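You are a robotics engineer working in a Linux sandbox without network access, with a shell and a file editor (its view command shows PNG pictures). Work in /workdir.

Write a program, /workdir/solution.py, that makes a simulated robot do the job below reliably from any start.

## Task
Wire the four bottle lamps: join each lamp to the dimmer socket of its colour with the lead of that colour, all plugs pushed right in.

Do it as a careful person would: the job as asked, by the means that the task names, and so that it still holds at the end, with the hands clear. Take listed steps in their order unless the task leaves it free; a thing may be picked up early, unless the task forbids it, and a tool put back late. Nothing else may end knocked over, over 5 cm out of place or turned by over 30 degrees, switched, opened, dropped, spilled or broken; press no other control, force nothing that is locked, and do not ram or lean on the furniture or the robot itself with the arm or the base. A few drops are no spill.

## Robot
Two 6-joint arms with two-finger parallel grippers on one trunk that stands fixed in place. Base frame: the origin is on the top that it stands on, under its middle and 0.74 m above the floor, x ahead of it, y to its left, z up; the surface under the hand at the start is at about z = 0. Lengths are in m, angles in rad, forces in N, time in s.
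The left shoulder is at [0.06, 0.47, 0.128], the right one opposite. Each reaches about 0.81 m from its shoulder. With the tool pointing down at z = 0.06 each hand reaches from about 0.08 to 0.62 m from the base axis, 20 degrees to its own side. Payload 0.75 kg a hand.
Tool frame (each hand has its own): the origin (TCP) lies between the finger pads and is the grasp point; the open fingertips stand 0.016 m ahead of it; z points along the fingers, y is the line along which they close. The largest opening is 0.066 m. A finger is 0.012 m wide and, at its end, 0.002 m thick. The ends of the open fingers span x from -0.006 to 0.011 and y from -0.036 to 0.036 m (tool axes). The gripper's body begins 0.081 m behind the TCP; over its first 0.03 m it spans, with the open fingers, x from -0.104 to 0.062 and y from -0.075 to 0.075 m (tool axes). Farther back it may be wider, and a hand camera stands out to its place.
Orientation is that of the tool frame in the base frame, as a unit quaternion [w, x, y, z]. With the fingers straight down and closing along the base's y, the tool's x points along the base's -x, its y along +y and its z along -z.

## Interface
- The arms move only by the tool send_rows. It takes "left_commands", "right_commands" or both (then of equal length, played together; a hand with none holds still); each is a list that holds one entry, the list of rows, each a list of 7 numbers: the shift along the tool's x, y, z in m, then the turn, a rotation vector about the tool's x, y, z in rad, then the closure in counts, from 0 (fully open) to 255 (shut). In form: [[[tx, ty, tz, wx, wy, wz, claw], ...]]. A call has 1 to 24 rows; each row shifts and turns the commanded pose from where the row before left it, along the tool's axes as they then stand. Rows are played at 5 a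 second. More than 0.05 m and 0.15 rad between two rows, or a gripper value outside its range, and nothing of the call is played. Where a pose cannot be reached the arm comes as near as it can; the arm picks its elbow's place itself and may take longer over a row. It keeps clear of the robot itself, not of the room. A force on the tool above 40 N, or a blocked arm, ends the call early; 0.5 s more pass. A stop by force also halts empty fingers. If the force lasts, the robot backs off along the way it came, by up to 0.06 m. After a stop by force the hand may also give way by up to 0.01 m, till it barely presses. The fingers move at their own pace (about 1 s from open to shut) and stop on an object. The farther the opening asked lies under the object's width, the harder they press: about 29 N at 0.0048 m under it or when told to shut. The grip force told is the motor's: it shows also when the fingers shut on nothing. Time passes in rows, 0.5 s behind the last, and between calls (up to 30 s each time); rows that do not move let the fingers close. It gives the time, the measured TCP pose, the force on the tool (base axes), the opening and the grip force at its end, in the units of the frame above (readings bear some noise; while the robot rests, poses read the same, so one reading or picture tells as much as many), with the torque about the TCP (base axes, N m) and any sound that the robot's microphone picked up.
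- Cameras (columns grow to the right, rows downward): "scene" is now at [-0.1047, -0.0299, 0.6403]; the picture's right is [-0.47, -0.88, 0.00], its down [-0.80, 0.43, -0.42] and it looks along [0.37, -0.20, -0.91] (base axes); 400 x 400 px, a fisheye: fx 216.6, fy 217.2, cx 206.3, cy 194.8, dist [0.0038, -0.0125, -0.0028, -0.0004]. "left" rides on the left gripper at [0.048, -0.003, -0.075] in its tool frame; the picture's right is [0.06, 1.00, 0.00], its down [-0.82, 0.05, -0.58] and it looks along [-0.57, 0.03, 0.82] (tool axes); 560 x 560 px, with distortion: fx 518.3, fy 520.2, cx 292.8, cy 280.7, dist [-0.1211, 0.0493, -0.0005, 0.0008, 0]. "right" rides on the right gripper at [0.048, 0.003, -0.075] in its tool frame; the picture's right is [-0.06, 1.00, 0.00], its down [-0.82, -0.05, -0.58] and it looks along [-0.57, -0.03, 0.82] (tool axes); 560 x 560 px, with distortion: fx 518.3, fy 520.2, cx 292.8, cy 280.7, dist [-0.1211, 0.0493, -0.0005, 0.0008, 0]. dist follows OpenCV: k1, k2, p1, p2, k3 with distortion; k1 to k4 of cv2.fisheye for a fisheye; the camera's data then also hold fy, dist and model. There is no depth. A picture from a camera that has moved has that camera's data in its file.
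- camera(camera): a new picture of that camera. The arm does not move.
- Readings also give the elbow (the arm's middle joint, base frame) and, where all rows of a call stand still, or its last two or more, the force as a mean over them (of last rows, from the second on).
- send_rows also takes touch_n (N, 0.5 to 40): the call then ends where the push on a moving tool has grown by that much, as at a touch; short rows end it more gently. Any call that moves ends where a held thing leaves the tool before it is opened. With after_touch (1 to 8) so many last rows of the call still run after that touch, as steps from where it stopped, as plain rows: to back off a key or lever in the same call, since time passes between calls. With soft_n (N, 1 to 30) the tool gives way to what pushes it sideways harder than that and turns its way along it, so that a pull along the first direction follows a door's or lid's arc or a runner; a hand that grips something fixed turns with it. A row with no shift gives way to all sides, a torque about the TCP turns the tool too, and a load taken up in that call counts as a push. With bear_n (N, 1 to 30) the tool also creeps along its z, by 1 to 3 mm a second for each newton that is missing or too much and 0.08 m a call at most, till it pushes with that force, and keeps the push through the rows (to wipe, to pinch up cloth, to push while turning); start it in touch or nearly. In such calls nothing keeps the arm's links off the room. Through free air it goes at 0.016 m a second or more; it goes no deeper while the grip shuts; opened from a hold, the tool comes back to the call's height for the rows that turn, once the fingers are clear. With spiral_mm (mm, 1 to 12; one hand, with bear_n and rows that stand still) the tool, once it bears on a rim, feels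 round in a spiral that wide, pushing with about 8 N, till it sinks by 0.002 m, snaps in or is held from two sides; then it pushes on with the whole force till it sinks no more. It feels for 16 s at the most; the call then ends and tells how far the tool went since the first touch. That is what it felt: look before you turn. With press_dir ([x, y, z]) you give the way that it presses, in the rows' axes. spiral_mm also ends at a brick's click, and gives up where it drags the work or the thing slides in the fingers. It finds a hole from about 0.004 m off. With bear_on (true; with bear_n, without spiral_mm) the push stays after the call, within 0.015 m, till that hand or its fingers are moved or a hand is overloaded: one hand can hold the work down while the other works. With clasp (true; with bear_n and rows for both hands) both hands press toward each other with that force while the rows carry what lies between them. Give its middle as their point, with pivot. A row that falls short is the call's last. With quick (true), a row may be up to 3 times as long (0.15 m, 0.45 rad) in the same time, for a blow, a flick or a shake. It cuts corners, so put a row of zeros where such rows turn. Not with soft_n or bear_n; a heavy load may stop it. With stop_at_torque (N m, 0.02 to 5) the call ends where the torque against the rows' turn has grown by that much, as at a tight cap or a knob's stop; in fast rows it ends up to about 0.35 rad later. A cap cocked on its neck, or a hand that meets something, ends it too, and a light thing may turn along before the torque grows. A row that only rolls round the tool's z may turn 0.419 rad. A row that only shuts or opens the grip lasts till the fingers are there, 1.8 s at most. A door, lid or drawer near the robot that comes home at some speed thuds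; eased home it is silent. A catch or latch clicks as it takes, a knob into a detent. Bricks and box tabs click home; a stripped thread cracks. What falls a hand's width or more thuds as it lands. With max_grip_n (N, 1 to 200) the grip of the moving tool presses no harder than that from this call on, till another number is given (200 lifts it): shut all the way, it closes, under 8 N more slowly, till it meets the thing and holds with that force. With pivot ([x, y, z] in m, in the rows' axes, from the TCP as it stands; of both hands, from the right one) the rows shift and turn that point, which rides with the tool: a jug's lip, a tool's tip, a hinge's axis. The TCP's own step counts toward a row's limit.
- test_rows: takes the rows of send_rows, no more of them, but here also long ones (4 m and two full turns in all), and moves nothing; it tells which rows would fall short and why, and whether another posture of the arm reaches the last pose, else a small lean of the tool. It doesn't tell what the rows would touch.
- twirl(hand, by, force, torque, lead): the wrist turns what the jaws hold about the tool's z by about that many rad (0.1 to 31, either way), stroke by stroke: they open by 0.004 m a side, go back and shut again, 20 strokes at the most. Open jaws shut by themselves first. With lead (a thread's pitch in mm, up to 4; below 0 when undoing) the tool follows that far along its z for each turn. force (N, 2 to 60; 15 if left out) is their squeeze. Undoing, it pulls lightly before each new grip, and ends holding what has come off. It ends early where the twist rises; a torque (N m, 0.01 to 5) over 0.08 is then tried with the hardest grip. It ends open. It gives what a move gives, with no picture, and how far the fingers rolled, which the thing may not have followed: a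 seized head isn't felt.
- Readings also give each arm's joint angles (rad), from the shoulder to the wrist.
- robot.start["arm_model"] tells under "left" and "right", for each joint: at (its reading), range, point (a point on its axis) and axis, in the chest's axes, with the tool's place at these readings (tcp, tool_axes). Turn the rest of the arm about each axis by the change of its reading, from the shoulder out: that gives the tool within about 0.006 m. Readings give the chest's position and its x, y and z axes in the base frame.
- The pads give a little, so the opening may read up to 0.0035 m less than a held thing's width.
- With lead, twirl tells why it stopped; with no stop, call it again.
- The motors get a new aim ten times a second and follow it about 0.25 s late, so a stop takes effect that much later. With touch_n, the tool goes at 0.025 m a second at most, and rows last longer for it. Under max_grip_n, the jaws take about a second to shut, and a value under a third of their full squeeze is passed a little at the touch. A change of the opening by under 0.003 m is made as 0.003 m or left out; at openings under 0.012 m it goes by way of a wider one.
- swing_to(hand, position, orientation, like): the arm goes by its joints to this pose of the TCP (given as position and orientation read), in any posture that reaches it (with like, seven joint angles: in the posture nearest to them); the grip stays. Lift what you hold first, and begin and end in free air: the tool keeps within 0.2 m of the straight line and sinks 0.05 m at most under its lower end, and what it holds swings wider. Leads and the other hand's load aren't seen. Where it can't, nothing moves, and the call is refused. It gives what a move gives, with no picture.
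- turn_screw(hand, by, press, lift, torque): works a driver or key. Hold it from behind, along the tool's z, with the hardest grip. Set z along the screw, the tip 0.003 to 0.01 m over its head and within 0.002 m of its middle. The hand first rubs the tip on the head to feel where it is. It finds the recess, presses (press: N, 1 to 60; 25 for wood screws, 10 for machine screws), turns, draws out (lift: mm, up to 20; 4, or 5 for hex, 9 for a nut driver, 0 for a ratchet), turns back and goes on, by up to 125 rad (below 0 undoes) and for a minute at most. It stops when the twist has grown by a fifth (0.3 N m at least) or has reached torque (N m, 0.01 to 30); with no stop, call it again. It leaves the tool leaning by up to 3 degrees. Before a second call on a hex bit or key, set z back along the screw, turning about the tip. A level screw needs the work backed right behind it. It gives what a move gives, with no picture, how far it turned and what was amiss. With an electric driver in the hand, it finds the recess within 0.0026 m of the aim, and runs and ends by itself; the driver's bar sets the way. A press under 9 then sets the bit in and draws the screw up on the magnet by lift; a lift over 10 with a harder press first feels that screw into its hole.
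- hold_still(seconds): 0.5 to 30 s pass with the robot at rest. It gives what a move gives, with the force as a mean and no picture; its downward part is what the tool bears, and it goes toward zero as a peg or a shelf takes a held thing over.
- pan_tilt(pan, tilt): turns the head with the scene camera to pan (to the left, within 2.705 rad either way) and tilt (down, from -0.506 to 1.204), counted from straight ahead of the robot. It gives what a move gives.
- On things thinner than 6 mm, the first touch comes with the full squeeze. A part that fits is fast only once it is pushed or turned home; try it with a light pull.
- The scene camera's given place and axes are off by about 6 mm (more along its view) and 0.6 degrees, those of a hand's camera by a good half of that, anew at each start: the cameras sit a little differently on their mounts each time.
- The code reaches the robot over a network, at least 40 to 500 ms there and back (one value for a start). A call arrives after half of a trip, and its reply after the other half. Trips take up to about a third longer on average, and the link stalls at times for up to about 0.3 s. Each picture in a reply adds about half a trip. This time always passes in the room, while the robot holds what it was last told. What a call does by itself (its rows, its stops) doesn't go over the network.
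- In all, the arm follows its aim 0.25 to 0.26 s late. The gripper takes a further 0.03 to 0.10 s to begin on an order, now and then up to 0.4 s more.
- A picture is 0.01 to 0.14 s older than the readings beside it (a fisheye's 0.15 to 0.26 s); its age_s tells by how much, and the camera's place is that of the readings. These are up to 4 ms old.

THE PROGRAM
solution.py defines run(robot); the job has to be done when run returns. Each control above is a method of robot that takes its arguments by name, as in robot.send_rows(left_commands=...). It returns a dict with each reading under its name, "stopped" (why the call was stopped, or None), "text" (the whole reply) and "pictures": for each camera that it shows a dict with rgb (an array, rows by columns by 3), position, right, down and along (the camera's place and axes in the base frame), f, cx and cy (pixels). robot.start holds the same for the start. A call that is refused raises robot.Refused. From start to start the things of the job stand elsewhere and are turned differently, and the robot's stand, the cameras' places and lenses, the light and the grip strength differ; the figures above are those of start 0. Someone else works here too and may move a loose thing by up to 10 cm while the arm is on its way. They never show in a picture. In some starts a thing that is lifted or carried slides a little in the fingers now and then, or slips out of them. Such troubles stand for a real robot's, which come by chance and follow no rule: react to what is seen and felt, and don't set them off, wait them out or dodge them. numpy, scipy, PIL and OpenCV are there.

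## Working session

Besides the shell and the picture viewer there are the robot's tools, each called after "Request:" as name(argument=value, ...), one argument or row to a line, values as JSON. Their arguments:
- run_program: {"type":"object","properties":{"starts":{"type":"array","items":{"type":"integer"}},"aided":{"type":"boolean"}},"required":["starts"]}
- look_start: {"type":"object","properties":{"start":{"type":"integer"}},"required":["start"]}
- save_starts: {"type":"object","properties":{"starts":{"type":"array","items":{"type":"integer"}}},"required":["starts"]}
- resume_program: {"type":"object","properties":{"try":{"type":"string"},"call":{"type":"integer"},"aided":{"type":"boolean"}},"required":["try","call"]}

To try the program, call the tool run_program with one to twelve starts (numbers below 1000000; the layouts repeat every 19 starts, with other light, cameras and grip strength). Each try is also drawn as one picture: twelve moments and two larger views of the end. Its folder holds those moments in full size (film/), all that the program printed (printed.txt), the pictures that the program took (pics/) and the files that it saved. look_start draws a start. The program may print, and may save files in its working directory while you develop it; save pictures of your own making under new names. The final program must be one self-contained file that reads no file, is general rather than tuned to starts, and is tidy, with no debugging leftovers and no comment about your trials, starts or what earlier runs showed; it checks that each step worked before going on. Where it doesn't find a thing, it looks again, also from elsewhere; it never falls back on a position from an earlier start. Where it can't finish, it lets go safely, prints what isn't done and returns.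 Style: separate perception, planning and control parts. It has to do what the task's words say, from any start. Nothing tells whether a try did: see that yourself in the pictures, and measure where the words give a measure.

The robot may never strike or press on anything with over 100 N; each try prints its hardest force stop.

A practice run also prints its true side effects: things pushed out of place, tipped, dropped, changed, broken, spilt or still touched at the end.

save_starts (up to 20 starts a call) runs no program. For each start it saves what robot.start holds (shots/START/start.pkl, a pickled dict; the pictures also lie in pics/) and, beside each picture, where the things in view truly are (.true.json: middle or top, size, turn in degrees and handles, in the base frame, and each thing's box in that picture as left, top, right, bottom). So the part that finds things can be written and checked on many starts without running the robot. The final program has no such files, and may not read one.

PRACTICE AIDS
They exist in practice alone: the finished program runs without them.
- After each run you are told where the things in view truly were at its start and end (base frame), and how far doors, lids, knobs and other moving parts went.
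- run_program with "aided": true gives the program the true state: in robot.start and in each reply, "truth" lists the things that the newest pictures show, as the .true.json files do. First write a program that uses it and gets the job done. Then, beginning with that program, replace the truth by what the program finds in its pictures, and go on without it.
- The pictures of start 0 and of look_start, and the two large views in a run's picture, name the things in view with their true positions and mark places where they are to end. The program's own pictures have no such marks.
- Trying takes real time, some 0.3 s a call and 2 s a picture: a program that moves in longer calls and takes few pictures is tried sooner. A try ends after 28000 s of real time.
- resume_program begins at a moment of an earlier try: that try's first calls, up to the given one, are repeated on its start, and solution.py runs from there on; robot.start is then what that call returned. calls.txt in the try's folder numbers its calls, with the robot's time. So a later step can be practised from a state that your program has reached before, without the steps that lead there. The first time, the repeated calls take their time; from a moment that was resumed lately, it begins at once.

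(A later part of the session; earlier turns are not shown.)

```bash
cd /workdir && cat src/c_planning.py
```

```text
# --------------------------------------------------------------------------
# Planning
# --------------------------------------------------------------------------

WAIST_LIMIT = 1.32          # beyond this turn the arm meets the robot's own frame
ELBOW_RANGE = (0.35, 2.98)  # neither stretched nor folded onto itself
WRIST_BEND = 0.14           # a straighter wrist would whirl the forearm round
FOOT = (0.105, 0.14)        # radius and height of the arm's foot
PAD = np.array([0.002, 0.0, 0.012])     # where the fingers hold a plug
PIN_TIP = np.array([PLUG_HALF + PIN_LENGTH, 0.0, 0.0])
HOVER = 0.025               # height over a grip at which the hand looks again
RELEASE = 0.022             # opening that lets go of a plug in its socket
CARRY = 0.05                # height at which a plug passes over the others


def box_points(x, y, z, step=0.014):
    grids = [np.linspace(lo, hi, int(np.ceil((hi - lo) / step)) + 1) for lo, hi in (x, y, z)]
    points = np.stack(np.meshgrid(*grids, indexing="ij"), -1)
    shell = np.ones(points.shape[:3], bool)
    shell[1:-1, 1:-1, 1:-1] = False
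    return points[shell]


HAND_BODY = np.vstack([
    box_points((-0.03, 0.03), (-0.075, 0.075), (-0.111, -0.081)),      # finger rail
    box_points((0.03, 0.062), (-0.025, 0.025), (-0.111, -0.075)),      # camera
    box_points((-0.104, -0.03), (-0.023, 0.023), (-0.14, -0.092)),     # bracket
    box_points((-0.115, -0.104), (-0.023, 0.023), (-0.14, -0.115)),
    box_points((-0.04, 0.04), (-0.04, 0.04), (-0.24, -0.125), 0.027)])  # wrist


def finger_points(opening, held=None):
    """Points on both fingers, which are wedges, and on a plug that they hold."""
    points = []
    for back in (0.0, 0.005, 0.01, 0.017, 0.025, 0.035, 0.048, 0.062, 0.078):
        for x in np.linspace(-0.003 - 0.25 * back, 0.007 + 0.2 * back, 3):
            for y in (0.0, 0.002 + 0.42 * back):
                points += [(x, side * (opening / 2 + y), TIP_CORNER[2] - back) for side in (-1, 1)]
    if held is not None:
        points += list(apply(held, box_points((0, PIN_TIP[0]), (-0.004, 0.004), (-0.004, 0.004))))
    return np.array(points)


def gripping(frame, tilt, flip=False):
    """The tool's pose for taking the plug or cord that has this frame, with
    the fingertips as deep as the table lets them go."""
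    dip = -np.arcsin(frame[2, 0])
    yaw = yaw_of(frame[:3, 0])
    tool = tool_pose((0, 0, 0), yaw + np.pi * flip, tilt + (dip if flip else -dip))
    tips = apply(tool, [(-0.003, 0, TIP_CORNER[2]), (TIP_CORNER[0], 0, TIP_CORNER[2])])
    height = max(frame[2, 3] - PLUG_RADIUS, 0) + 0.0003 - tips[:, 2].min()
    return shifted(tool, np.r_[frame[:2, 3] - apply(tool, PAD)[:2], height])


def presenting(socket, held, gap, dip=0.0, rise=0.0):
    """The tool's pose that has the held plug's pin so far before a socket."""
    return socket @ level((-gap, 0, rise), 0, dip) @ pose(place=-PIN_TIP) @ np.linalg.inv(held)


def inspecting(socket, held):
    """Before a socket, dipped so that the plug shows against the table."""
    return presenting(socket, held, 0.045, np.radians(18), 0.004)


class Room:
    """What the hand has to keep clear of."""

    BOTTLE = ([0.0, 0.145, 0.19, 0.21], [0.032, 0.032, 0.016, 0.016])   # heights, radii
    ROW_HEIGHT = 0.066

    def __init__(self, row, foot, doubt=0.0):
        self.row, self.foot, self.doubt = row, foot, doubt
        self.seated = []
        self.table, self.clutter = None, []

    def update(self, table, seated):
        """Small strange things count as low, wide ones as walls."""
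        self.table, self.seated = table, seated
        clutter = table.clutter & (np.linalg.norm((table.places - self.foot)[..., :2], axis=2) > FOOT[0] + 0.02)
        parts = ndimage.label(clutter)[0]
        wide = (np.bincount(parts.ravel()) * table.CELL ** 2 > 0.007)[parts]
        self.clutter = [(table.distances(clutter & ~wide), 0.065), (table.distances(clutter & wide), 0.3)]

    def clearance(self, points):
        """Distance of each point from the nearest thing, but for the table."""
        row = self.row
        x, y, z = within(row.frame, points).T
        outside = np.array([-x, np.maximum(row.ends[0] - y, y - row.ends[1]), z - self.ROW_HEIGHT])
        gaps = [np.linalg.norm(np.maximum(outside, 0), axis=0) + np.minimum(outside.max(0), 0)]
        radial = np.hypot(x[:, None] - row.bottles[:, 0], y[:, None] - row.bottles[:, 1]).min(1)
        gaps.append(np.maximum(radial - np.interp(z, *self.BOTTLE), z - self.BOTTLE[0][-1]))
        for frame in self.seated:
            along, side, up = within(frame, points).T
            behind = np.maximum(-2 * PLUG_HALF - along, 0)
            gaps.append(np.linalg.norm([behind, side, up], axis=0) - PLUG_RADIUS)
        for distances, height in self.clutter:
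            gaps.append(np.maximum(distances[self.table.cells(points)] - 0.005, z - height))
        foot = np.maximum(np.linalg.norm((points - self.foot)[:, :2], axis=1) - FOOT[0], z - FOOT[1])
        return np.minimum(np.min(gaps, 0) - self.doubt, foot + 0.008)

    def gap(self, tool, fingers):
        """The room that the hand has to spare."""
        body = apply(tool, HAND_BODY)
        return min(body[:, 2].min() - 0.011, self.clearance(body).min() - 0.005,
                   self.clearance(apply(tool, fingers)).min())

    def admits(self, tool, fingers, margin=0.004):
        return self.gap(tool, fingers) > margin


def steps(start, goal, shift, turn):
    """Poses on the straight way from start to goal, at most so far apart."""
    gap = difference(goal, start)
    count = int(np.ceil(max(np.linalg.norm(gap[:3]) / shift, np.linalg.norm(gap[3:]) / turn, 1e-6)))
    return [between(start, goal, (k + 1) / count) for k in range(count)]


def leeway(body, q):
    """How far each joint is from the nearer end of its useful range."""
    low, high = body.chain.low + 0.04, body.chain.high - 0.04
    low[[0, 2, 4]] = -WAIST_LIMIT, ELBOW_RANGE[0], WRIST_BEND
    high[[0, 2]] = WAIST_LIMIT, ELBOW_RANGE[1]
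    return np.minimum(q - low, high - q)


def in_reach(body, poses):
    """Whether the arm takes all these poses with ease."""
    return bool((leeway(body, body.posture(poses)) > [0.015, 0.02, 0.02, 0.1, 0.12, 0.1]).all())


def trace(body, q, poses, spare=0.0):
    """Joint angles for each pose in turn, or None if the arm can't follow
    with that much to spare."""
    path = body.posture(poses)
    smooth = np.abs(np.diff(np.vstack([q, path]), axis=0)) < 0.7
    roomy = leeway(body, path) > np.minimum(spare, leeway(body, q) - 0.002)
    return list(path) if (smooth & roomy).all() else None


def passable(body, room, q, corners, fingers):
    """The joint angles at the end of a free way through these poses, or None.
    A way that begins too near to something may not come nearer."""
    start = body.tool(q)
    poses = [p for a, b in zip([start] + corners, corners) for p in steps(a, b, 0.02, 0.11)]
    path = trace(body, q, poses, 0.01)
    if path is None:
        return None
    widest = room.gap(start, fingers)
    for tool in poses:
        gap = room.gap(tool, fingers)
        if gap < min(0.004, widest - 0.003):
            return None
        widest = max(widest, gap)
    return path[-1] if gap > 0.002 else None


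def route(body, room, q, goal, fingers):
    """A free way to the goal, as its corners and the joint angles at its end:
    straight, else by way of poses farther off the row.  None if there is none."""
    def retreats(tool):
        yield []
        for away, up in ((0.0, 0.04), (0.04, 0.04), (0.08, 0.06), (0.0, max(0.25 - tool[2, 3], 0))):
            yield [shifted(tool, up * UP - away * room.row.inward)]

    start = body.tool(q)
    middle = within(room.row.frame, (start[:3, 3] + goal[:3, 3]) / 2)
    hubs = [[]] + [[tool_pose(apply(room.row.frame, (-0.15, y, 0.12)), room.row.yaw, 0.2)]
                   for y in (middle[1], 0.0)]
    ways = [a + hub + b + [goal] for hub in hubs for a in retreats(start) for b in retreats(goal)]
    for way in sorted(ways, key=len):
        end = passable(body, room, q, way, fingers)
        if end is not None:
            return way, end
    return None


def viewpoints(body, room, target, distance, tilts, turn=0, roll=0):
    """Tool poses from which the camera looks at the target, the best first
    (angles in degrees)."""
    options = [(abs(extra) / 15 + rank, turn + extra, tilt)
               for extra in range(-60, 61, 15) for rank, tilt in enumerate(tilts)]
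    fingers = finger_points(FULL_OPENING)
    for _, yaw, tilt in sorted(options):
        tool = tool_pose((0, 0, 0), room.row.yaw + np.radians(yaw), np.radians(tilt), np.radians(roll))
        tool = shifted(tool, target - apply(tool @ body.mount, (0, 0, distance)))
        if tool[2, 3] > 0.06 and room.admits(tool, fingers, 0.015) and in_reach(body, [tool]):
            yield tool


def approach(body, room, place, held):
    """The frame of the socket at this place, rolled about its axis so that the
    hand can push the held plug in; None if no roll will do."""
    for roll in np.radians([0, 12, -12, 24, -24]):
        socket = level(place, room.row.yaw) @ motion([0, 0, 0, roll, 0, 0])
        poses = [inspecting(socket, held)] + [presenting(socket, held, gap) for gap in (0.02, -0.012)]
        if in_reach(body, poses) and room.admits(poses[-1], finger_points(RELEASE), 0.001):
            return socket
    return None


def hanging(first, second):
    """Points along the cord between two plugs, as a smooth curve of its length."""
    t = np.linspace(0, 1, 60)[:, None]
    blend = t * t * (3 - 2 * t)
    chord = (1 - blend) * first[:3, 3] + blend * second[:3, 3]
    bulge = -3 * t * (1 - t) * ((1 - t) * first[:3, 0] + t * second[:3, 0])
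    curves = chord + np.arange(0.02, 0.3, 0.01)[:, None, None] * bulge
    lengths = np.linalg.norm(np.diff(curves, axis=1), axis=2).sum(1)
    return curves[np.abs(lengths - CORD_LENGTH - 2 * PLUG_HALF).argmin()]


def dragged(line, goals):
    """The plug's place and the next point of its cord, after the last point of
    this line has been drawn straight to each of the goals."""
    line = line[np.r_[0, np.arange(len(line) - 1, 1, -3)[::-1]]]
    lengths = np.linalg.norm(np.diff(line, axis=0), axis=1)
    points = np.repeat(line[:, None], len(goals), 1)
    for part in np.linspace(0, 1, 30):
        points[-1] = line[-1] + part * (goals - line[-1])
        for k in reversed(range(len(lengths))):
            link = points[k] - points[k + 1]
            points[k] = points[k + 1] + link / np.maximum(np.linalg.norm(link, axis=1) / lengths[k], 1)[:, None]
    return points[0], points[1]


@dataclass(eq=False)
class End:
    """An end of a lead that has yet to go in; plug is None where the plug is hidden."""
    colour: str
    frame: np.ndarray
    plug: Plug
    socket: tuple = None

    @property
    def place(self):
        return self.frame[:3, 3]


@dataclass
class Grip:
    end: End
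    frame: np.ndarray       # of the plug or the cord, x toward the pin
    run: float              # from the plug along the cord; 0 on the plug
    offset: np.ndarray      # of the fingers from that frame
    opening: float
    tilt: float
    flip: bool
    cost: float

    @property
    def tool(self):
        return gripping(self.frame @ self.offset, self.tilt, self.flip)

    def held(self, tool):
        """The frame in the tool's axes once the closing fingers have drawn it into line."""
        frame = np.linalg.inv(tool) @ self.frame @ pose(self.offset[:3, :3])
        frame[1, 3] = 0.0
        return frame @ pose(place=(0.0015, 0, -0.0005))     # closing squeezes it forward a little


@dataclass
class Step:
    """Take a grip, then plug in or, given a way, lay the lead down at its end."""
    grip: Grip
    way: list = None


class Planner:
    """Chooses the next step: a plug that can go in as it lies, else a move
    that brings one to a free place within reach.  tried lists the grips that
    put no plug in."""

    MOVE_COST = 2.0
    TILTS = {40: 0.0, 30: 0.0, 20: 0.1, 47: 0.4}        # degrees: cost
    MOVE_TILTS = {15: 0.0, 30: 0.02, 0: 0.04, 42: 0.06, -15: 0.08}
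    TURNS = {0: 0.0, 12: 0.1, -12: 0.1, 24: 0.3, -24: 0.3}
    SLIDES = {-0.002: 0.0, -0.007: 0.12, 0.003: 0.2}    # along the plug: cost

    def __init__(self, body, q, room, sockets, plugged, plugs, tried):
        self.body, self.q, self.room = body, q, room
        self.table, self.row = room.table, room.row
        self.sockets, self.plugged, self.tried = sockets, plugged, tried
        self.ends = [end for colour in COLOURS for end in self.loose_ends(colour, plugs[colour])]

    def anchors(self, colour):
        """The frames of the lead's plugs that are in."""
        return [self.row.seated(self.sockets[name]) for name in self.plugged if name[0] == colour]

    def loose_ends(self, colour, plugs):
        """The lead's loose ends, each paired with the empty socket on its own side."""
        empty = [name for name in self.sockets if name[0] == colour and name not in self.plugged]
        ends = [End(colour, plug.frame, plug) for plug in plugs]
        known = [end.frame for end in ends] + self.anchors(colour) or [self.table.some_cord(colour)]
        while len(ends) < len(empty) and known[-1] is not None:
            known.append(self.table.far_end(colour, known[-1]))
            ends += [End(colour, known[-1], None)] if known[-1] is not None else []
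        side = self.row.frame[:3, 1]
        ends.sort(key=lambda end: end.place @ side)
        for end, name in zip(ends, sorted(empty, key=lambda name: self.sockets[name] @ side)):
            end.socket = name
        return ends

    def tries_at(self, place):
        return sum(np.linalg.norm((place - grip.frame[:3, 3])[:2]) < 0.015 for grip in self.tried)

    def at_row(self, place):
        return within(self.row.frame, place)[0] > -0.045

    def next_step(self):
        """Ends at the row or under an arch come early, as each plug that goes
        in leaves less room for them."""
        table, trouble = self.table, self.troubles()
        tries = Counter(grip.end.socket for grip in self.tried)
        grips = [grip for grip in map(self.plugging_grip, self.ends) if grip]
        clear = {grip.end: grip for grip in grips
                 if not table.overhung(grip.end.colour, grip.frame) or tries[grip.end.socket] % 4 == 3}

        def cost(end):
            urgent = self.at_row(end.place) or table.under_arch(end.frame)
            if end in clear:
                own = trouble[end] + clear[end].cost
            else:
                own = min(trouble.values()) + (0 if urgent else self.MOVE_COST + (end.plug is None))
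            return own - 0.6 * urgent + 0.4 * max(tries[end.socket] - 1, 0)

        for end in sorted(self.ends, key=cost):
            step = Step(clear[end]) if end in clear else self.move(end)
            if step:
                return step
        return Step(grips[0]) if grips else None

    # ---- the order

    def troubles(self):
        """For each end, the trouble to be expected if it goes in next and the
        others follow in their best order: cords that come to lie over loose
        plugs, and leads that are drawn out from under loose ones."""
        covering = {colour: self.table.covering(colour) for colour in COLOURS}

        @lru_cache(None)
        def hindrance(end, colour, done):
            loose = [other.frame for other in self.ends if other.colour == colour and other not in done]
            frames = self.anchors(colour) + [self.row.seated(self.sockets[other.socket]) for other in done] + loose
            cord = hanging(*frames) if done and len(frames) == 2 else self.table.places[self.table.leads[colour]]
            gap = np.linalg.norm((cord - end.place)[:, :2], axis=1).min(initial=1.0)
            drawn_along = bool(loose) and colour in covering[end.colour]
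            return np.clip((0.032 - gap) / 0.02, 0, 1) + 0.3 * drawn_along + 0.05 * (len(loose) == 1)

        def crossing(end, other):
            socket = self.sockets[end.socket]
            beside = (other.place - socket) @ unit(self.sockets[other.socket] - socket)
            return np.clip((0.03 - beside) / 0.02, 0, 1)

        @lru_cache(None)
        def trouble(end, done):
            now = sum(hindrance(end, colour, frozenset(other for other in done if other.colour == colour))
                      for colour in COLOURS if colour != end.colour)
            done |= {end}
            rest = [other for other in self.ends if other not in done]
            now += sum(crossing(end, other) for other in rest if other.colour == end.colour)
            return now + min((trouble(other, done) for other in rest), default=0.0)

        return {end: trouble(end, frozenset()) for end in self.ends}

    # ---- grips

    def grips(self, end, frame, run, tilts, flips):
        """Grips on a plug or a cord whose fingertips land on bare table, or at
        least beside it; the best first."""
        found = []
        slides = {0.0: 0.0} if run else self.SLIDES
        for slide, turn in product(slides, self.TURNS):
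            offset = level((slide, 0, 0), np.radians(turn))
            radius = (CORD_RADIUS if run else PLUG_RADIUS) + 0.009 * abs(offset[1, 0])
            spare = self.table.free_beside(end.colour, frame @ offset, radius) - radius
            if spare.min() < (0.003 if run else -0.002):
                continue
            right, left = radius + np.clip(spare - 0.003, 0.0015, 0.007)
            offset = offset @ pose(place=(0, (left - right) / 2, 0))
            cost = slides[slide] + self.TURNS[turn] + np.maximum(0.006 - spare, 0).sum() / 0.01
            found += [Grip(end, frame, run, offset, left + right, np.radians(tilt), flip, cost + tilts[tilt])
                      for tilt, flip in product(tilts, flips)]
        return sorted(found, key=lambda grip: grip.cost)

    def feasible(self, grip):
        tool = grip.tool
        return (in_reach(self.body, [shifted(tool, rise * UP) for rise in (0.0, HOVER, CARRY)])
                and self.room.admits(tool, finger_points(grip.opening)))

    def goes_in(self, grip):
        place = self.sockets[grip.end.socket]
        return approach(self.body, self.room, place, grip.held(grip.tool)) is not None

    def reach(self, grip):
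        """The joint angles once the grip is taken, or None if there is no way to it."""
        tool, fingers = grip.tool, finger_points(grip.opening)
        found = route(self.body, self.room, self.q, shifted(tool, CARRY * UP), fingers)
        return found and passable(self.body, self.room, found[1], [tool], fingers)

    def plugging_grip(self, end):
        """The best grip with which the plug can go straight in, or None."""
        if not end.plug or self.tries_at(end.place) > 1:
            return None
        grips = self.grips(end, end.frame, 0.0, self.TILTS, [False])
        good = (grip for grip in grips if self.feasible(grip) and self.goes_in(grip))
        return next((grip for grip in islice(good, 4) if self.reach(grip) is not None), None)

    # ---- moves

    def holds(self, end, line):
        """Frames by which an end can be moved and their runs, from its plug along the cord."""
        table, found = self.table, []
        if end.plug and self.tries_at(end.place) < 3:
            found.append((end.frame, 0.0))
        own = table.places[table.leads[end.colour]]
        for k in range(3 if end.plug is None else 4, min(len(line) - 1, 25)):
            frame = cord_among(own, line[k], yaw_of(line[k - 1] - line[k + 1]))
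            if frame is not None and not self.tries_at(line[k]):
                found.append((frame, k * LINK))
        return [(frame, run) for frame, run in found if not table.overhung(end.colour, frame)]

    def room_for(self, end, line):
        """A function that gives the cost of having the end's plug lie in a frame."""
        table = self.table
        staying = table.leads[end.colour] & (table.distances(table.drawn([line[:20]])) > 0.01) | table.arches
        room = table.distances(table.others[end.colour] | table.clutter | ~table.seen)
        room = np.minimum(room, table.distances(staying) + 0.006)
        plug = np.c_[np.linspace(-0.035, 0.025, 7), np.zeros((7, 2))]

        def cost(frame):
            place = frame[:3, 3]
            free = min(room[table.cells(apply(frame, plug))].min(), 0.03)
            cramped = max(within(self.row.frame, place)[0] + 0.06, 0)
            astray = np.linalg.norm(place - self.sockets[end.socket])
            return 0.4 * astray + 4 * cramped - 8 * free + 0.1 * self.tries_at(place)

        return cost

    def spots(self, end, lying_cost):
        """Frames on free table from which the plug can go in however it turns, the best first."""
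        scored = []
        for x, y, turn in product(np.arange(-0.07, -0.21, -0.02), np.arange(*self.row.ends, 0.01), (0, -0.5, 0.5)):
            frame = self.row.frame @ level((x, y, PLUG_RADIUS), turn)
            far = np.linalg.norm(frame[:3, 3] - end.place)
            twist = abs(wrap(yaw_of(frame[:3, 0]) - yaw_of(end.frame[:3, 0])))
            if far > 0.03:
                scored.append((lying_cost(frame) + far + 0.02 * twist, frame))

        def usable(frame):
            grips = (Grip(end, frame, 0.0, level((0, 0, 0), np.radians(turn)), 0.026, np.radians(tilt), False, 0.0)
                     for turn in self.TURNS for tilt in self.TILTS)
            return any(self.feasible(grip) and self.goes_in(grip) for grip in grips)

        found = []
        for _, frame in sorted(scored, key=lambda entry: entry[0])[:300]:
            if len(found) < 8 and all(np.linalg.norm(frame[:3, 3] - other[:3, 3]) > 0.015 for other in found):
                if all(usable(frame @ level((-0.01, 0, 0), turn)) for turn in (-0.4, 0.4)):
                    found.append(frame)
        return found

    def slack(self, end, run, places):
        """Whether the cord reaches from a plug that is in to these places."""
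        run += 0.03 * (end.plug is None)
        far = [np.linalg.norm(places - apply(anchor, (-0.04, 0, 0)), axis=-1) for anchor in self.anchors(end.colour)]
        return np.max([np.zeros(np.shape(places)[:-1])] + far, 0) < CORD_LENGTH - 0.03 - run

    def layings(self, grip, spots):
        """Ways for a hand that holds the plug, or the cord close behind it, to
        lay it on a spot.  A plug that is hemmed in is first drawn back along its cord."""
        lift = (0.025 if grip.run else CARRY) * UP
        hemmed_in = grip.run and (self.at_row(grip.end.place) or self.table.overhung(grip.end.colour, grip.end.frame))
        back = shifted(grip.tool, 0.004 * UP - 0.05 * heading(yaw_of(grip.frame[:3, 0])))
        start = [back, shifted(back, lift)] if hemmed_in else [shifted(grip.tool, lift)]
        for spot, ease in product(spots, (0.0, 0.3) if grip.run else (0.0,)):
            laid = spot @ pose(place=(-grip.run, 0, 0))
            down = shifted(gripping(laid, grip.tilt - ease, grip.flip), 0.002 * UP)
            way = start + [shifted(down, lift + min(grip.run, 0.02) * laid[:3, 0]), down]
            pads = np.array([apply(tool, PAD) for tool in way])
            if self.slack(grip.end, grip.run, pads).all() and not (grip.run and self.over_arch(pads)):
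                yield way

    def over_arch(self, places):
        """Whether a way through these places crosses a plugged cord where it stands high."""
        return self.table.arches[self.table.cells(np.linspace(places[:-1], places[1:], 100))].any()

    def tugs(self, end, line, holds, lying_cost):
        """Pulls on the cord that draw its plug to a freer place, the best first:
        the frame and run of the hold, and the shift."""
        shifts = np.vstack([far * heading(np.radians(np.arange(0, 360, 20))) for far in np.arange(0.03, 0.16, 0.015)])
        scored = []
        for frame, run in holds:
            goals = frame[:3, 3] + shifts
            plugs, necks = dragged(line[:round(run / LINK) + 1], goals)
            useful = self.slack(end, run, goals) & (np.linalg.norm(plugs - line[0], axis=1) > 0.02)
            for k in np.flatnonzero(useful & self.table.seen[self.table.cells(goals)]):
                cost = lying_cost(level(plugs[k], yaw_of(plugs[k] - necks[k])))
                scored.append((cost + 0.3 * np.linalg.norm(shifts[k]) + 0.3 * run, frame, run, shifts[k]))
        return [(frame, run, shift) for _, frame, run, shift in sorted(scored, key=lambda entry: entry[0])
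                if not self.over_arch(frame[:3, 3] + [[0, 0, 0], 1.2 * shift])]

    def move(self, end):
        """Lay the end on a good spot; where no hold is near enough to its plug
        for that, tug at the cord."""
        line = self.table.cord_from(end.colour, end.frame)
        holds, lying_cost = self.holds(end, line), self.room_for(end, line)
        frames = {run: frame for frame, run in holds}

        @lru_cache(None)
        def reached(run):
            grips = filter(self.feasible, self.grips(end, frames[run], run, self.MOVE_TILTS, [False, True]))
            return [(grip, q) for grip in islice(grips, 5) for q in [self.reach(grip)] if q is not None]

        def works(grip, q, way):
            return (in_reach(self.body, way)
                    and passable(self.body, self.room, q, way, finger_points(grip.opening)) is not None)

        spots = self.spots(end, lying_cost)
        for run in (run for run in frames if run < 0.085):
            for grip, q in reached(run):
                for way in self.layings(grip, spots):
                    if works(grip, q, way):
                        return Step(grip, way)
        cord_holds = [(frame, run) for frame, run in holds if run]
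        for _, run, shift in self.tugs(end, line, cord_holds, lying_cost)[:400]:
            for grip, q in reached(run):
                way = [shifted(grip.tool, step) for step in (0.014 * UP, shift + 0.014 * UP, shift + 0.004 * UP)]
                if works(grip, q, way):
                    return Step(grip, way)
        return None
```

```bash
cd /workdir && cat src/d_control.py src/e_task.py
```

```text
# --------------------------------------------------------------------------
# Control
# --------------------------------------------------------------------------

class Setback(Exception):
    """A step did not work; the job goes on from a new look."""


class Arm:
    """Moves one arm by its true poses, making up for its joints' friction."""

    PLAY = np.array([2.7, 6.0, 8.0, 1.5, 1.5, 1.0]) * 1e-3      # half of each joint's dead band (rad)
    SAG = np.array([0, 13.5, 0, 0, 0, 0]) * 1e-3                 # the band's middle
    PLAY_BY_REACH, SAG_BY_REACH = 0.027, -0.063                  # what the shoulder adds for each m of reach
    STIFFNESS = np.array([200, 200, 250, 100, 130, 1000.0])      # N m per rad

    def __init__(self, robot, side):
        self.robot, self.side = robot, side
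        self.chain = Chain(robot.start, side)
        picture = robot.start["pictures"][side]
        self.lens = Lens(picture)
        self.body = Body(self.chain, np.linalg.inv(self.chain.home) @ told_pose(picture))
        self.sounds = []
        self.read(robot.start)
        self.aim = self.q.copy()        # the commanded pose, as joint angles
        self.lead = np.zeros(6)         # how far the joints lately trailed more than expected
        self.opening = FULL_OPENING

    def read(self, reply):
        q = np.array(reply[self.side + "_joint angles"])[self.chain.used]
        miss = reply[self.side + "_position"] - self.chain.tool(q)[:3, 3]
        self.q = q + np.linalg.pinv(self.chain.jacobian(q)[:3]) @ miss
        self.width = reply[self.side + "_gripper_width"]
        self.force = np.array(reply[self.side + "_force"])
        self.sounds += [line for line in reply["text"].splitlines() if line.startswith("heard")]

    def heard(self, sound):
        """How often that sound has been heard so far."""
        return sum(line.count(sound) for line in self.sounds)

    @property
    def tool(self):
        return self.body.tool(self.q)

    def look(self):
        picture = self.robot.camera(camera=self.side)["pictures"][self.side]
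        self.q = self.chain.refined(self.q, told_pose(picture) @ np.linalg.inv(self.body.told_mount))
        return View(picture, self.body.camera(self.q), self.q)

    def rows(self, aims):
        claw = int(round(255 * (1 - self.opening / FULL_OPENING)))
        poses = self.chain.tool(np.array([self.aim] + list(aims)))
        moves = np.linalg.inv(poses[:-1]) @ poses[1:]
        turns = Rotation.from_matrix(moves[:, :3, :3]).as_rotvec()
        return {self.side + "_commands": [[row + [claw] for row in np.c_[moves[:, :3, 3], turns].tolist()]]}

    def play(self, aims, check=False):
        """Command these joint angles, one set a row."""
        for first in range(0, len(aims), 24):
            part = aims[first:first + 24]
            try:
                if check and "fall short" in self.robot.test_rows(**self.rows(part))["text"]:
                    raise Setback("the way is out of the arm's reach")
                reply = self.robot.send_rows(**self.rows(part))
            except self.robot.Refused as refusal:
                raise Setback("a move was refused: %s" % refusal)
            self.read(reply)
            if reply["stopped"] or "out of reach" in reply["text"]:
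                self.aim, self.lead = self.q.copy(), np.zeros(6)
                raise Setback(reply["stopped"] or "the arm fell short")
            self.aim = part[-1]

    def aim_for(self, q, way):
        """What to command so that joints that move this way (1, -1 or 0) come to q."""
        reach = abs(self.chain.jacobian(q)[2, 1]) * np.eye(6)[1]
        return q + self.lead + self.SAG + self.SAG_BY_REACH * reach + way * (self.PLAY + self.PLAY_BY_REACH * reach)

    def follow(self, path, learn=True, check=False):
        """Go through these joint angles, leading each joint by its dead band."""
        aims, way = [], np.zeros(6)
        for last, q in zip([self.q] + path, path):
            way = np.where(np.abs(q - last) > 3e-4, np.sign(q - last), way)
            aims.append(self.aim_for(q, way))
        self.play(aims, check)
        if learn:
            self.lead = np.clip(self.lead + 0.7 * np.abs(way) * (path[-1] - self.q), -0.03, 0.03)

    def move(self, *goals, pace=0.03, learn=True):
        """Go through these poses in straight lines, easing into the last."""
        poses = [p for a, b in zip([self.tool, *goals], goals) for p in steps(a, b, pace, 0.11)]
        before = ([self.tool] + poses)[-2]
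        poses[-1:] = [between(before, goals[-1], part) for part in (0.6, 0.9, 1.0)]
        path = trace(self.body, self.q, poses, -0.01)
        if path is None:
            raise Setback("a pose is out of the arm's reach")
        self.follow(path, learn, check=len(path) > 6)

    def miss(self, goal, point):
        return apply(goal, point) - apply(self.tool, point)

    def settle(self, goal, point, near, tries=3):
        """Bring a point of the tool's frame to within near of where the goal has it."""
        for _ in range(tries):
            if np.linalg.norm(self.miss(goal, point)) < near:
                break
            self.follow([self.joints_for(goal)])

    def joints_for(self, goal):
        path = trace(self.body, self.q, [goal], -0.01)
        if path is None:
            raise Setback("a pose is out of the arm's reach")
        return path[0]

    def push(self, goal, direction, force):
        """Go to the goal in a direction and bear that way with the force."""
        q = self.joints_for(goal)
        slope = self.body.jacobian(q)
        way = np.sign(np.linalg.lstsq(slope, np.r_[direction, 0, 0, 0], rcond=None)[0])
        self.play([self.aim_for(q, way) + slope[:3].T @ (force * direction) / self.STIFFNESS])

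    def relax(self):
        self.play([self.aim_for(self.q, 0)])

    def set_fingers(self, opening):
        self.opening = opening
        self.play([self.aim] * 2)


class Job:
    """The skills that the job is made of, and their order."""

    MOST_STEPS = 24
    ATTEMPTS = ((0, 0, 25), (0, 0, 28), (0, -0.002, 28),        # aim aside and up (m), hardest push (N)
                (0, 0.002, 28), (0.002, 0, 31), (-0.002, 0, 31))

    def __init__(self, robot):
        self.robot = robot
        self.arm = self.room = self.row = self.fingers = None
        self.sockets, self.tried = {}, []
        self.plugged = {}       # socket -> how many pops had been heard when its plug snapped in
        self.retreat = None     # where to lay down what the hand holds

    # ---- moving and looking

    def go(self, goal, held=None, pace=0.03):
        arm = self.arm
        fingers = finger_points(max(arm.opening, arm.width), held)
        found = route(arm.body, self.room, arm.q, goal, fingers)
        if found is None:
            raise Setback("there is no free way")
        arm.move(*found[0], pace=pace)

    def look_at(self, target, distance, tilts, turn=0, roll=0):
        """Pictures of a place given in the row's axes: one, or none if no viewpoint is in reach."""
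        arm = self.arm
        arm.opening = FULL_OPENING
        target = apply(self.row.frame, target)
        for tool in islice(viewpoints(arm.body, self.room, target, distance, tilts, turn, roll), 3):
            try:
                self.go(tool)
                if arm.width < FULL_OPENING - 0.002:
                    arm.set_fingers(FULL_OPENING)
                return [arm.look()]
            except Setback:
                continue
        return []

    def sweep(self, beyond, count):
        """Places along the row, beginning at the end that the hand is nearer to."""
        places = np.linspace(self.row.ends[0] - beyond, self.row.ends[1] + beyond, count)
        return places[::-1] if within(self.row.frame, self.arm.tool[:3, 3])[1] > 0 else places

    # ---- finding the sockets

    def find_row(self):
        """Find the lamps roughly with the head camera and choose the nearer arm."""
        robot = self.robot
        pan, tilt = robot.start["head pan, tilt"]
        lamps = find_lamps(robot.start["pictures"]["scene"])
        for turn in (0.0, -0.5, 0.5):
            if lamps is None:
                robot.pan_tilt(pan=pan + turn, tilt=tilt - 0.15)
                lamps = find_lamps(robot.camera(camera="scene")["pictures"]["scene"])
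        if lamps is None:
            raise Setback("the lamps are not to be seen")
        self.arm = Arm(robot, "left" if lamps[:, 1].mean() > 0 else "right")
        self.set_row(lamps, 0.02)

    def set_row(self, lamps, doubt):
        foot = self.arm.chain.points[0]
        self.row = Row(lamps, foot)
        self.room = Room(self.row, foot, doubt)

    def calibrate(self):
        """Look at the sockets from far and near till all are placed."""
        arm = self.arm
        calibration, views = Calibration(arm.body, arm.lens), []

        def take_in(new_views, doubt):
            views.extend(new_views)
            for view in new_views:
                calibration.note_sockets(view)
            if len(calibration.sightings) < 6:
                return np.inf
            self.fingers, calibration.fingertips = find_fingers(views) or (None, None)
            miss = calibration.update()
            arm.body = calibration.body
            lamps = [place for name, place in calibration.places.items() if name[1] == "lamp"]
            if len(lamps) == len(COLOURS):
                self.set_row(np.array(lamps), doubt)
            return miss

        for again in range(3):
            take_in([view for y in self.sweep(0.04 * again - 0.04, 4 + again)
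                     for view in self.look_at((-0.07, y, 0), 0.36, (0, 10, 20))], 0.01)
            ways = zip(self.sweep(-0.05, 6), (20, -10, 15, -15, 0, 10), (0, -12, 12, -8, 12, -6))
            miss = take_in([view for y, turn, roll in ways for view in
                            self.look_at((-0.02, y, 0.03), 0.22 + 0.03 * again, (35, 28, 20), turn, roll)], 0.01)
            if miss < 1.0 and len(calibration.sockets()) == 2 * len(COLOURS) and self.fingers is not None:
                break
        else:
            raise Setback("the sockets could not all be placed")
        for view in views:
            view.camera = arm.body.camera(view.joints)
            calibration.note_plugs(view, self.row)
        take_in([], 0.0)
        self.sockets = calibration.sockets()

    # ---- looking at the leads

    def survey(self, back=0.0):
        """Pictures of the table and the sockets; back looks nearer to the robot."""
        views = [view for y in self.sweep(0.07, 6)
                 for view in self.look_at((-0.125 - back, y, 0), 0.34, (-12, 0, 12, 24))]
        if not views:
            raise Setback("the table is not to be seen")
        return views

    def check_sockets(self, views):
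        """Keep as plugged only what still looks so.  Gives the sockets with a
        plug in them that is not right in."""
        empty = {name for view in views for name in find_sockets(view)}
        hanging_in = []
        for name, place in self.sockets.items():
            out = None if name in empty else standing_out(views, name[0], self.row.seated(place))
            popped = name in self.plugged and self.arm.heard("pop") > self.plugged[name]
            if name in empty or popped and (out or 0) > 0.005:
                self.plugged.pop(name, None)
            if out is not None and name not in self.plugged:
                hanging_in.append(name)
        return hanging_in

    def plan(self, views):
        """Map the table, find the loose plugs and choose the next step."""
        seated = {colour: [self.row.seated(self.sockets[name]) for name in self.plugged if name[0] == colour]
                  for colour in COLOURS}
        table = Table(views, self.row, self.fingers, seated)
        self.room.update(table, sum(seated.values(), []))
        plugs = {colour: loose_plugs(views, self.row, colour, table, seated[colour]) for colour in COLOURS}
        return Planner(self.arm.body, self.arm.q, self.room, self.sockets, self.plugged, plugs, self.tried).next_step()

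    # ---- handling a lead

    def look_again(self, grip):
        """The frame of the plug or cord, as the hand that hovers over it sees it."""
        end, view = grip.end, self.arm.look()
        frame = refind_cord(grip.frame, end.colour, view) if grip.run else refind_plug(end.plug, view)
        if frame is None:
            raise Setback("the %s lead is not where it was" % end.colour)
        return frame

    def take(self, grip):
        """Close the fingers on a plug or a cord."""
        arm, colour = self.arm, grip.end.colour
        arm.set_fingers(grip.opening)
        self.go(shifted(grip.tool, CARRY * UP))
        arm.move(shifted(grip.tool, HOVER * UP), pace=0.012)
        grip.frame = self.look_again(grip)
        tool = grip.tool
        if not self.room.admits(tool, finger_points(grip.opening), 0.001):
            raise Setback("the %s lead lies too near to something" % colour)
        above = shifted(tool, 0.014 * UP)
        arm.move(above, pace=0.008)
        arm.settle(above, PAD, 0.0015)
        arm.move(tool, pace=0.006, learn=False)
        for _ in range(2):
            miss = arm.miss(tool, PAD)
            if np.linalg.norm(miss[:2]) > 0.002 or miss[2] < -0.001:
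                arm.follow([arm.joints_for(shifted(tool, 0.5 * miss * UP))], learn=False)
        if arm.force[2] > 7:        # the fingertips bear on the table
            arm.relax()
        self.retreat = tool
        arm.set_fingers(0.0)
        low, high = CORD_GRIP if grip.run else PLUG_GRIP
        if not low < arm.width < high:
            raise Setback("the grip on the %s lead is %.1f mm wide" % (colour, 1000 * arm.width))

    def release(self, opening):
        """Open the fingers a little and draw them off, upward in their own plane."""
        arm = self.arm
        arm.set_fingers(opening)
        self.retreat = None
        across = arm.tool[:3, 1]
        for away in (0.012, 0.0, -0.01):
            shift = CARRY * UP - away * self.row.inward
            goal = shifted(arm.tool, shift - (shift @ across) * across)
            if trace(arm.body, arm.q, steps(arm.tool, goal, 0.02, 0.1)):
                arm.move(goal, pace=0.012)
                return

    def shift(self, step):
        self.take(step.grip)
        self.arm.move(*step.way, pace=0.012, learn=False)
        self.release(step.grip.opening)

    def socket_for(self, name, held):
        socket = approach(self.arm.body, self.room, self.sockets[name], held)
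        if socket is None:
            raise Setback("the %s plug sits too badly in the fingers for its %s" % name)
        return socket

    def pick_up(self, grip):
        """Lift a plug off the table; gives its frame in the tool's axes."""
        self.take(grip)
        held = grip.held(self.arm.tool)
        self.arm.move(shifted(self.arm.tool, CARRY * UP), pace=0.012)
        return held

    def draw_out(self, name):
        """Take a plug out of the socket that it hangs in; gives its frame in the tool's axes."""
        arm, lying = self.arm, level(PLUG_RADIUS * UP, 0.0)
        held = np.linalg.inv(gripping(shifted(lying, (-0.001, 0, 0)), np.radians(40))) @ lying
        socket = self.socket_for(name, held)
        tool = presenting(socket, held, -0.003)
        arm.set_fingers(RELEASE)
        self.go(shifted(tool, 0.035 * socket[:3, 2]))
        arm.move(tool, pace=0.006)
        arm.settle(tool, PAD, 0.002)
        arm.set_fingers(0.0)
        if not PLUG_GRIP[0] < arm.width < PLUG_GRIP[1]:
            raise Setback("the %s plug is not in the %s" % name)
        self.retreat = gripping(level((socket[:3, 3] - 0.09 * self.row.inward) * [1, 1, 0], self.row.yaw), 0.3)
        self.draw_back(socket, held)
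        return held

    def inspect(self, colour, socket, held):
        """The plug's frame in the tool's axes, as the camera sees it.  Where it
        seems to have moved, it is looked at against other ground as well."""
        arm, sights = self.arm, []
        for back in (0.0, 0.03):
            arm.move(shifted(inspecting(socket, held), back * (0.5 * UP - self.row.inward)), pace=0.012)
            plug = find_held_plug(arm.look(), colour, arm.tool @ held) if arm.width > PLUG_GRIP[0] else None
            if plug:
                sights.append((plug.quality, np.linalg.inv(arm.tool) @ plug.frame))
                if np.linalg.norm(sights[-1][1][:3, 3] - held[:3, 3]) < 0.002:
                    return sights[-1][1]
        if not sights:
            raise Setback("the %s plug does not show between the fingers" % colour)
        return max(sights, key=lambda sight: sight[0])[1]

    def plug_in(self, name, held):
        """See how the plug sits in the fingers, and push it into its socket."""
        arm = self.arm
        socket = self.socket_for(name, held)
        self.go(shifted(inspecting(socket, held), 0.02 * UP), held, pace=0.02)
        for aside, up, most in self.ATTEMPTS:
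            held = self.inspect(name[0], socket, held)
            socket = self.socket_for(name, held)
            if self.insert(socket @ pose(place=(0, aside, up)), held, most):
                self.plugged[name] = arm.heard("pop")
                self.release(RELEASE)
                return
        raise Setback("the %s plug does not go into the %s" % name)

    def insert(self, socket, held, most):
        """Bring the pin to the socket and push it home; failing that, draw back."""
        arm = self.arm
        arm.move(presenting(socket, held, 0.02), pace=0.01)
        for gap in (0.013, 0.007, 0.002):
            arm.follow([arm.joints_for(presenting(socket, held, gap))])
        arm.settle(presenting(socket, held, 0.001), apply(held, PIN_TIP), 0.002)
        if self.push_home(socket, held, most):
            return True
        self.draw_back(socket, held)
        return False

    def depth(self, socket, held):
        return within(socket, apply(self.arm.tool @ held, PIN_TIP))[0]

    def push_home(self, socket, held, most):
        """Push straight and ever harder till the plug snaps in.  Gives up where
        the pin stands on the socket's face or the plug slides in the fingers."""
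        arm = self.arm
        snaps = arm.heard("snap")
        arm.push(presenting(socket, held, -0.0015), self.row.inward, 0)
        for force in (6, 11, 15, *range(19, most + 1, 3)):
            depth = self.depth(socket, held)
            missed = force > 22 and depth < 0.4 * PIN_LENGTH
            if arm.heard("snap") > snaps or missed or depth > PIN_LENGTH + 0.002 or np.linalg.norm(arm.force) > 35:
                break
            arm.push(presenting(socket, held, -depth - 0.0005), self.row.inward, force)
        arm.relax()
        return arm.heard("snap") > snaps

    def draw_back(self, socket, held):
        """Draw the pin straight out of the socket."""
        arm, depth = self.arm, self.depth(socket, held)
        for back in (0.003, 0.007, 0.012, 0.02):
            arm.follow([arm.joints_for(presenting(socket, held, back - depth))], learn=back > 0.01)

    def let_go(self):
        """Lay down whatever the hand holds, and lift the hand off the table."""
        arm = self.arm
        try:
            if self.retreat is not None and arm.width > 0.001 and np.linalg.norm(arm.miss(self.retreat, PAD)) > 0.008:
                if within(self.row.frame, arm.tool[:3, 3])[0] > -0.06:
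                    arm.move(shifted(arm.tool, -0.025 * self.row.inward), pace=0.005, learn=False)
                self.go(shifted(self.retreat, CARRY * UP), pace=0.02)
                arm.move(shifted(self.retreat, 0.003 * UP), pace=0.01, learn=False)
        except Setback:
            arm.relax()
        if arm.tool[2, 3] < 0.09 or arm.opening < RELEASE:
            self.release(max(arm.opening, RELEASE))

    # ---- the whole job

    def work(self):
        self.find_row()
        self.calibrate()
        idle = 0
        for _ in range(self.MOST_STEPS):
            try:
                views = self.survey(0.04 * (idle % 3))
                hanging_in = self.check_sockets(views)
                if len(self.plugged) == len(self.sockets):
                    return
                if hanging_in:
                    self.plug_in(hanging_in[0], self.draw_out(hanging_in[0]))
                    continue
                step = self.plan(views)
                idle = 0 if step else idle + 1
                if idle > 5:
                    return
                if step is None:
                    self.tried.clear()
                    continue
                self.tried.append(step.grip)
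                if step.way:
                    self.shift(step)
                else:
                    self.plug_in(step.grip.end.socket, self.pick_up(step.grip))
                    self.tried.pop()
            except Setback as setback:
                print("setback:", setback)
                self.let_go()

    def finish(self):
        """Raise the hand clear of everything and say what is left undone."""
        if self.arm is not None:
            self.let_go()
            self.arm.opening = FULL_OPENING
            self.go(tool_pose(apply(self.row.frame, (-0.2, 0, 0.26)), self.row.yaw, 0.0))


def run(robot):
    job = Job(robot)
    for part in (job.work, job.finish):
        try:
            part()
        except Setback as setback:
            print("gave up:", setback)
    missing = [name for name in product(COLOURS, ("lamp", "dimmer")) if name not in job.plugged]
    for colour, socket in missing:
        print("not done: the %s plug is not in its %s socket" % (colour, socket))
    if not missing:
        print("All four lamps are wired to the dimmer.")
```

```bash
cd /workdir && cat offline.py src/spy.py src/dev.py tr.sh build.py edit.py; ls runs
```

```text
"""offline planning on recorded surveys"""
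import replay,sys,cv2,numpy as np,pickle,time
import solution as S
from solution import *
def job_at(run,at,plugged=None):
    D=replay.load(run); fake=replay.Fake(run); job=Job(fake); job.arm=Arm(fake,'right')
    cal=[l for l in D['log'] if l['tag']=='cal'][-1]
    job.arm.body=body=job.arm.body.with_errors(cal['errors'])
    job.sockets={k:v for k,v in cal['places'].items() if k[1] in('lamp','dimmer')}
    job.set_row(np.array([v for k,v in job.sockets.items() if k[1]=='lamp']),0.0)
    V=[]; snaps=0
    cams=[i for i,(n,k,c) in enumerate(D['calls'][:at],1) if n=='camera']
    for i,(n,k,c) in enumerate(D['calls'][:at],1):
        if 'right_joint angles' in c and 'text' in c and n!='camera': job.arm.read(c)
        if n=='camera' and (i in cams[-6:] or i in cams[:10]):
            p=replay.reply(c)['pictures']['right']; q=body.chain.refined(job.arm.q,told_pose(p)@np.linalg.inv(body.told_mount)); V.append(View(p,body.camera(q),q))
    job.fingers=find_fingers(V[:10])[0]; V=V[-6:]
    it=iter(V); job.look_at=lambda *a,**k:[v for v in [next(it,None)] if v]
    class Sp: calls=D['calls'][:at]
    S._spy[0]=Sp
    if plugged is None:
        S._sock.clear(); plugged=dict.fromkeys(job.check_sockets(V),0); S._out.pop()
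    job.plugged=plugged; job.views=V
    return job
if __name__=='__main__':
    ims=[]
    for at in sys.argv[2:]:
        job=job_at(sys.argv[1],int(at)); t=time.time(); job.plan(job.views); t1=time.time()
        sys.stdout.write('\n'.join(S._out)+'\n'); S._out.clear()
        sys.stdout.write('t %.1f\n'%(t1-t))
        ims.append(cv2.resize(cv2.imdecode([l for l in S.LOG if l['tag']=='map'][-1]['im'],1)[:,90:-60],(640,240),interpolation=cv2.INTER_AREA))
    while len(ims)%3: ims.append(ims[0]*0)
    cv2.imwrite('view/m.png',np.vstack([np.hstack(ims[i:i+3]) for i in range(0,len(ims),3)])[...,::-1])
import traceback as _tb
_out = []
def say(*a):
    _out.append(' '.join(str(x) for x in a))
def _wrap(owner, name, after=None, before=None):
    get = (lambda: owner[name]) if isinstance(owner, dict) else (lambda: getattr(owner, name))
    f = get()
    def g(*a, **k):
        if before: before(*a, **k)
        r = f(*a, **k)
        if after: after(r, *a, **k)
        return r
    if isinstance(owner, dict): owner[name] = g
    else: setattr(owner, name, g)
_spy = [None]
def _n(): return '[%d]' % len(_spy[0].calls)
def _mm(v): return np.round(np.array(v) * 1000, 1)
def _cal(r, job):
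    e = job.arm.body.errors
    say(_n(), 'cal', np.degrees(e[:6]), _mm(e[6:9]), np.degrees(e[9:12]))
    say('  sockets', ' '.join('%s%s %.1f,%.1f' % (k[0][0], k[1][0], *(within(job.row.frame, p)[:2] * 1000)) for k, p in job.sockets.items()))
_wrap(Job, 'calibrate', _cal)
_wrap(Calibration, 'update', lambda r, c: note('cal', errors=c.body.errors, places=dict(c.places), sightings=list(c.sightings), tips=c.fingertips, miss=r))
def _step(r, pl):
    say(_n(), 'ends', ' '.join('%s%s(%.0f,%.0f,%s)' % (e.colour[0], e.socket[1][0], *(e.place[:2] * 1000), '%.0f' % np.degrees(yaw_of(e.plug.frame[:3, 0])) if e.plug else '?') for e in pl.ends), 'under:', *[e.colour[0] + e.socket[1][0] for e in pl.ends if pl.table.overhung(e.colour, e.frame)])
    t = pl.table; im = np.where(t.seen[..., None], 70, 0).astype(np.uint8).repeat(3, 2); im[t.clutter] = 200
    for c, rgb in zip(COLOURS, ((255, 110, 170), (240, 210, 40), (60, 200, 100), (70, 150, 255))): im[t.leads[c]] = rgb
    im[t.arches] //= 2
    px = lambda p: tuple(int(v) for v in t.cells(np.array(p))[::-1])
    for e in pl.ends:
        cv2.circle(im, px(e.place), 9, (255, 255, 255) if e.plug else (255, 0, 0), 1)
    for e in pl.ends:
        if not e.plug or r and r.way and r.grip.end is e:
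            for p in t.cord_from(e.colour, e.frame): cv2.circle(im, px(p), 1, (255, 255, 255), -1)
    if r:
        g = r.grip
        say('  STEP', g.end.colour, g.end.socket[1], 'MOVE' if r.way else 'plug', 'run %.2f open %.0f tilt %.0f flip %d cost %.2f turn %.0f' % (g.run, g.opening * 1000, np.degrees(g.tilt), g.flip, g.cost, np.degrees(yaw_of(g.offset[:3, 0]))), _mm(g.offset[:2, 3]), _mm(g.frame[:2, 3]), *(['->', _mm(r.way[-1][:2, 3])] if r.way else []))
        cv2.line(im, px(apply(g.frame, (0, 0.014, 0))), px(apply(g.frame, (0, -0.014, 0))), (255, 0, 0), 2)
        if r.way:
            for a, b in zip([g.tool] + r.way, r.way): cv2.line(im, px(a[:3, 3]), px(b[:3, 3]), (255, 255, 255), 1)
    else: say('  NO STEP')
    note('map', im=cv2.imencode('.png', im[::-1, ::-1])[1], n=len(_spy[0].calls))
_wrap(Planner, 'next_step', _step)
def _refind(r, plug, view):
    say('  ' + _n(), 'refind', *([_mm(within(plug.frame, r[:3, 3])), 'dip %.0f' % (-np.degrees(np.arcsin(r[2, 0])))] if r is not None else [None]))
_wrap(globals(), 'refind_plug', _refind)
def _held(r, view, colour, expected):
    if r is None: say('  ' + _n(), 'held None'); return
    d = np.linalg.inv(expected) @ r.frame
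    say('  ' + _n(), 'held', _mm(d[:3, 3]), np.degrees(Rotation.from_matrix(d[:3, :3]).as_rotvec())[1:].round(1), 'q%.2f' % r.quality)
    note('inhand', frame=r.frame, camera=view.camera, colour=colour)
_wrap(globals(), 'find_held_plug', _held)
_wrap(Job, 'take', lambda r, job, g: say('  ' + _n(), 'took w %.1f f %.0f fz %.0f miss' % (job.arm.width * 1000, _spy[0].calls[-1][2]['right_grasp_force'], job.arm.force[2]), _mm(job.arm.miss(g.tool, PAD))))
_push = []
_wrap(Arm, 'push', lambda r, arm, goal, d, f: _push.append('%d' % (-arm.force @ d)))
def _home0(job, socket, held, most):
    _push.clear(); _push.append(_mm(within(socket, apply(job.arm.tool @ held, PIN_TIP))))
_wrap(Job, 'push_home', lambda r, job, socket, held, most: say('  ' + _n(), 'push', 'OK' if r else 'FAIL', 'roll %.0f' % np.degrees(np.arcsin(socket[2, 1])), _push[0], '->', _mm(within(socket, apply(job.arm.tool @ held, PIN_TIP))), ' '.join(_push[1:])), _home0)
_print = print
def print(*a):
    say(_n(), *a); _print(*a)
_run = run
def run(robot):
    spy = _spy[0] = Spy(robot); t0 = _time.process_time()
    try:
        _run(spy)
    except Exception:
        say(_tb.format_exc()); raise
    finally:
        say('cpu %.0f s; sounds' % (_time.process_time() - t0), [(i + 1, l[7:]) for i, c in enumerate(spy.calls) for l in c[2].get('text', '').splitlines() if l.startswith('heard') and l != 'heard: snap'])
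        if type(robot).__name__ != 'Fake':
            open('trace.txt', 'w').write('\n'.join(_out) + '\n')
            _pickle.dump(dict(start=robot.start, calls=spy.calls, log=LOG), open('log.pkl', 'wb'))

_sock = []
_wrap(globals(), 'standing_out', lambda r, v, c, seated: _sock.append('%s:%.1f' % (c[0], 1000 * r)) if r is not None else None)
_wrap(Job, 'check_sockets', lambda r, job, v: say(_n(), 'sockets', len(job.plugged), ' '.join(_sock), list(r)), lambda job, v: _sock.clear())
_wrap(Job, 'draw_out', None, lambda job, name: say('  DRAW OUT', name))
import pickle as _pickle, time as _time
np.set_printoptions(precision=2, suppress=True, linewidth=200)
LOG = []
def note(tag, **kw):
    LOG.append(dict(tag=tag, **kw))
class Spy:
    def __init__(s, robot):
        s._r = robot; s.start = robot.start; s.Refused = robot.Refused; s.calls = []
    def __getattr__(s, name):
        f = getattr(s._r, name)
        def g(**kw):
            r = f(**kw)
            c = dict(r)
            if c.get('pictures'):
                c['pictures'] = {k: {a: (cv2.imencode('.png', b)[1] if a == 'rgb' else b) for a, b in p.items()} for k, p in c['pictures'].items()}
            s.calls.append((name, kw, c)); note('call', n=len(s.calls), name=name)
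            return r
        return g
def spied(fn):
    def run(robot):
        spy = Spy(robot)
        try:
            fn(spy)
        finally:
            _pickle.dump(dict(start=robot.start, calls=spy.calls, log=LOG), open('log.pkl', 'wb'))
    return run
#!/bin/bash
# tr.sh N [pattern]: traces of run number N
for r in /workdir/runs/$1_*; do echo "== $(basename $r)"; grep -v '^  sockets' $r/trace.txt | grep -E "${2:-.}" | cut -c1-190; done
import glob,sys,os
parts=sorted(glob.glob('/workdir/src/[a-e]_*.py'))
txt=''.join(open(p).read() for p in parts)
open('/workdir/core.py','w').write(txt)
if len(sys.argv)>1:
    extra=''.join('\n'+open('/workdir/src/'+a+'.py').read() for a in sys.argv[1:] if a!='final')
    open('/workdir/solution.py','w').write(txt+extra)
A='/workdir/src/a_geometry.py';B='/workdir/src/b_perception.py'; C='/workdir/src/c_planning.py'; D='/workdir/src/d_control.py'; T='/workdir/src/e_task.py'; S='/workdir/src/spy.py'
def sub(p, old, new):
    s=open(p).read(); assert s.count(old)==1,(p,old,s.count(old)); open(p,'w').write(s.replace(old,new))
def span(p, first, upto, new):
    s=open(p).read(); assert s.count(first)==1,(p,first,s.count(first)); i=s.index(first); j=s.index(upto,i) if upto else len(s)
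    open(p,'w').write(s[:i]+new+s[j:])
002_start0
003_start0
004_start0
004_start15
004_start4
005_start0
005_start4
006_start0
007_start0
008_start0
009_start0
010_start0
010_start1
011_start2
012_start10
012_start2
012_start3
012_start8
013_start11
013_start4
013_start5
013_start6
013_start7
013_start9
```

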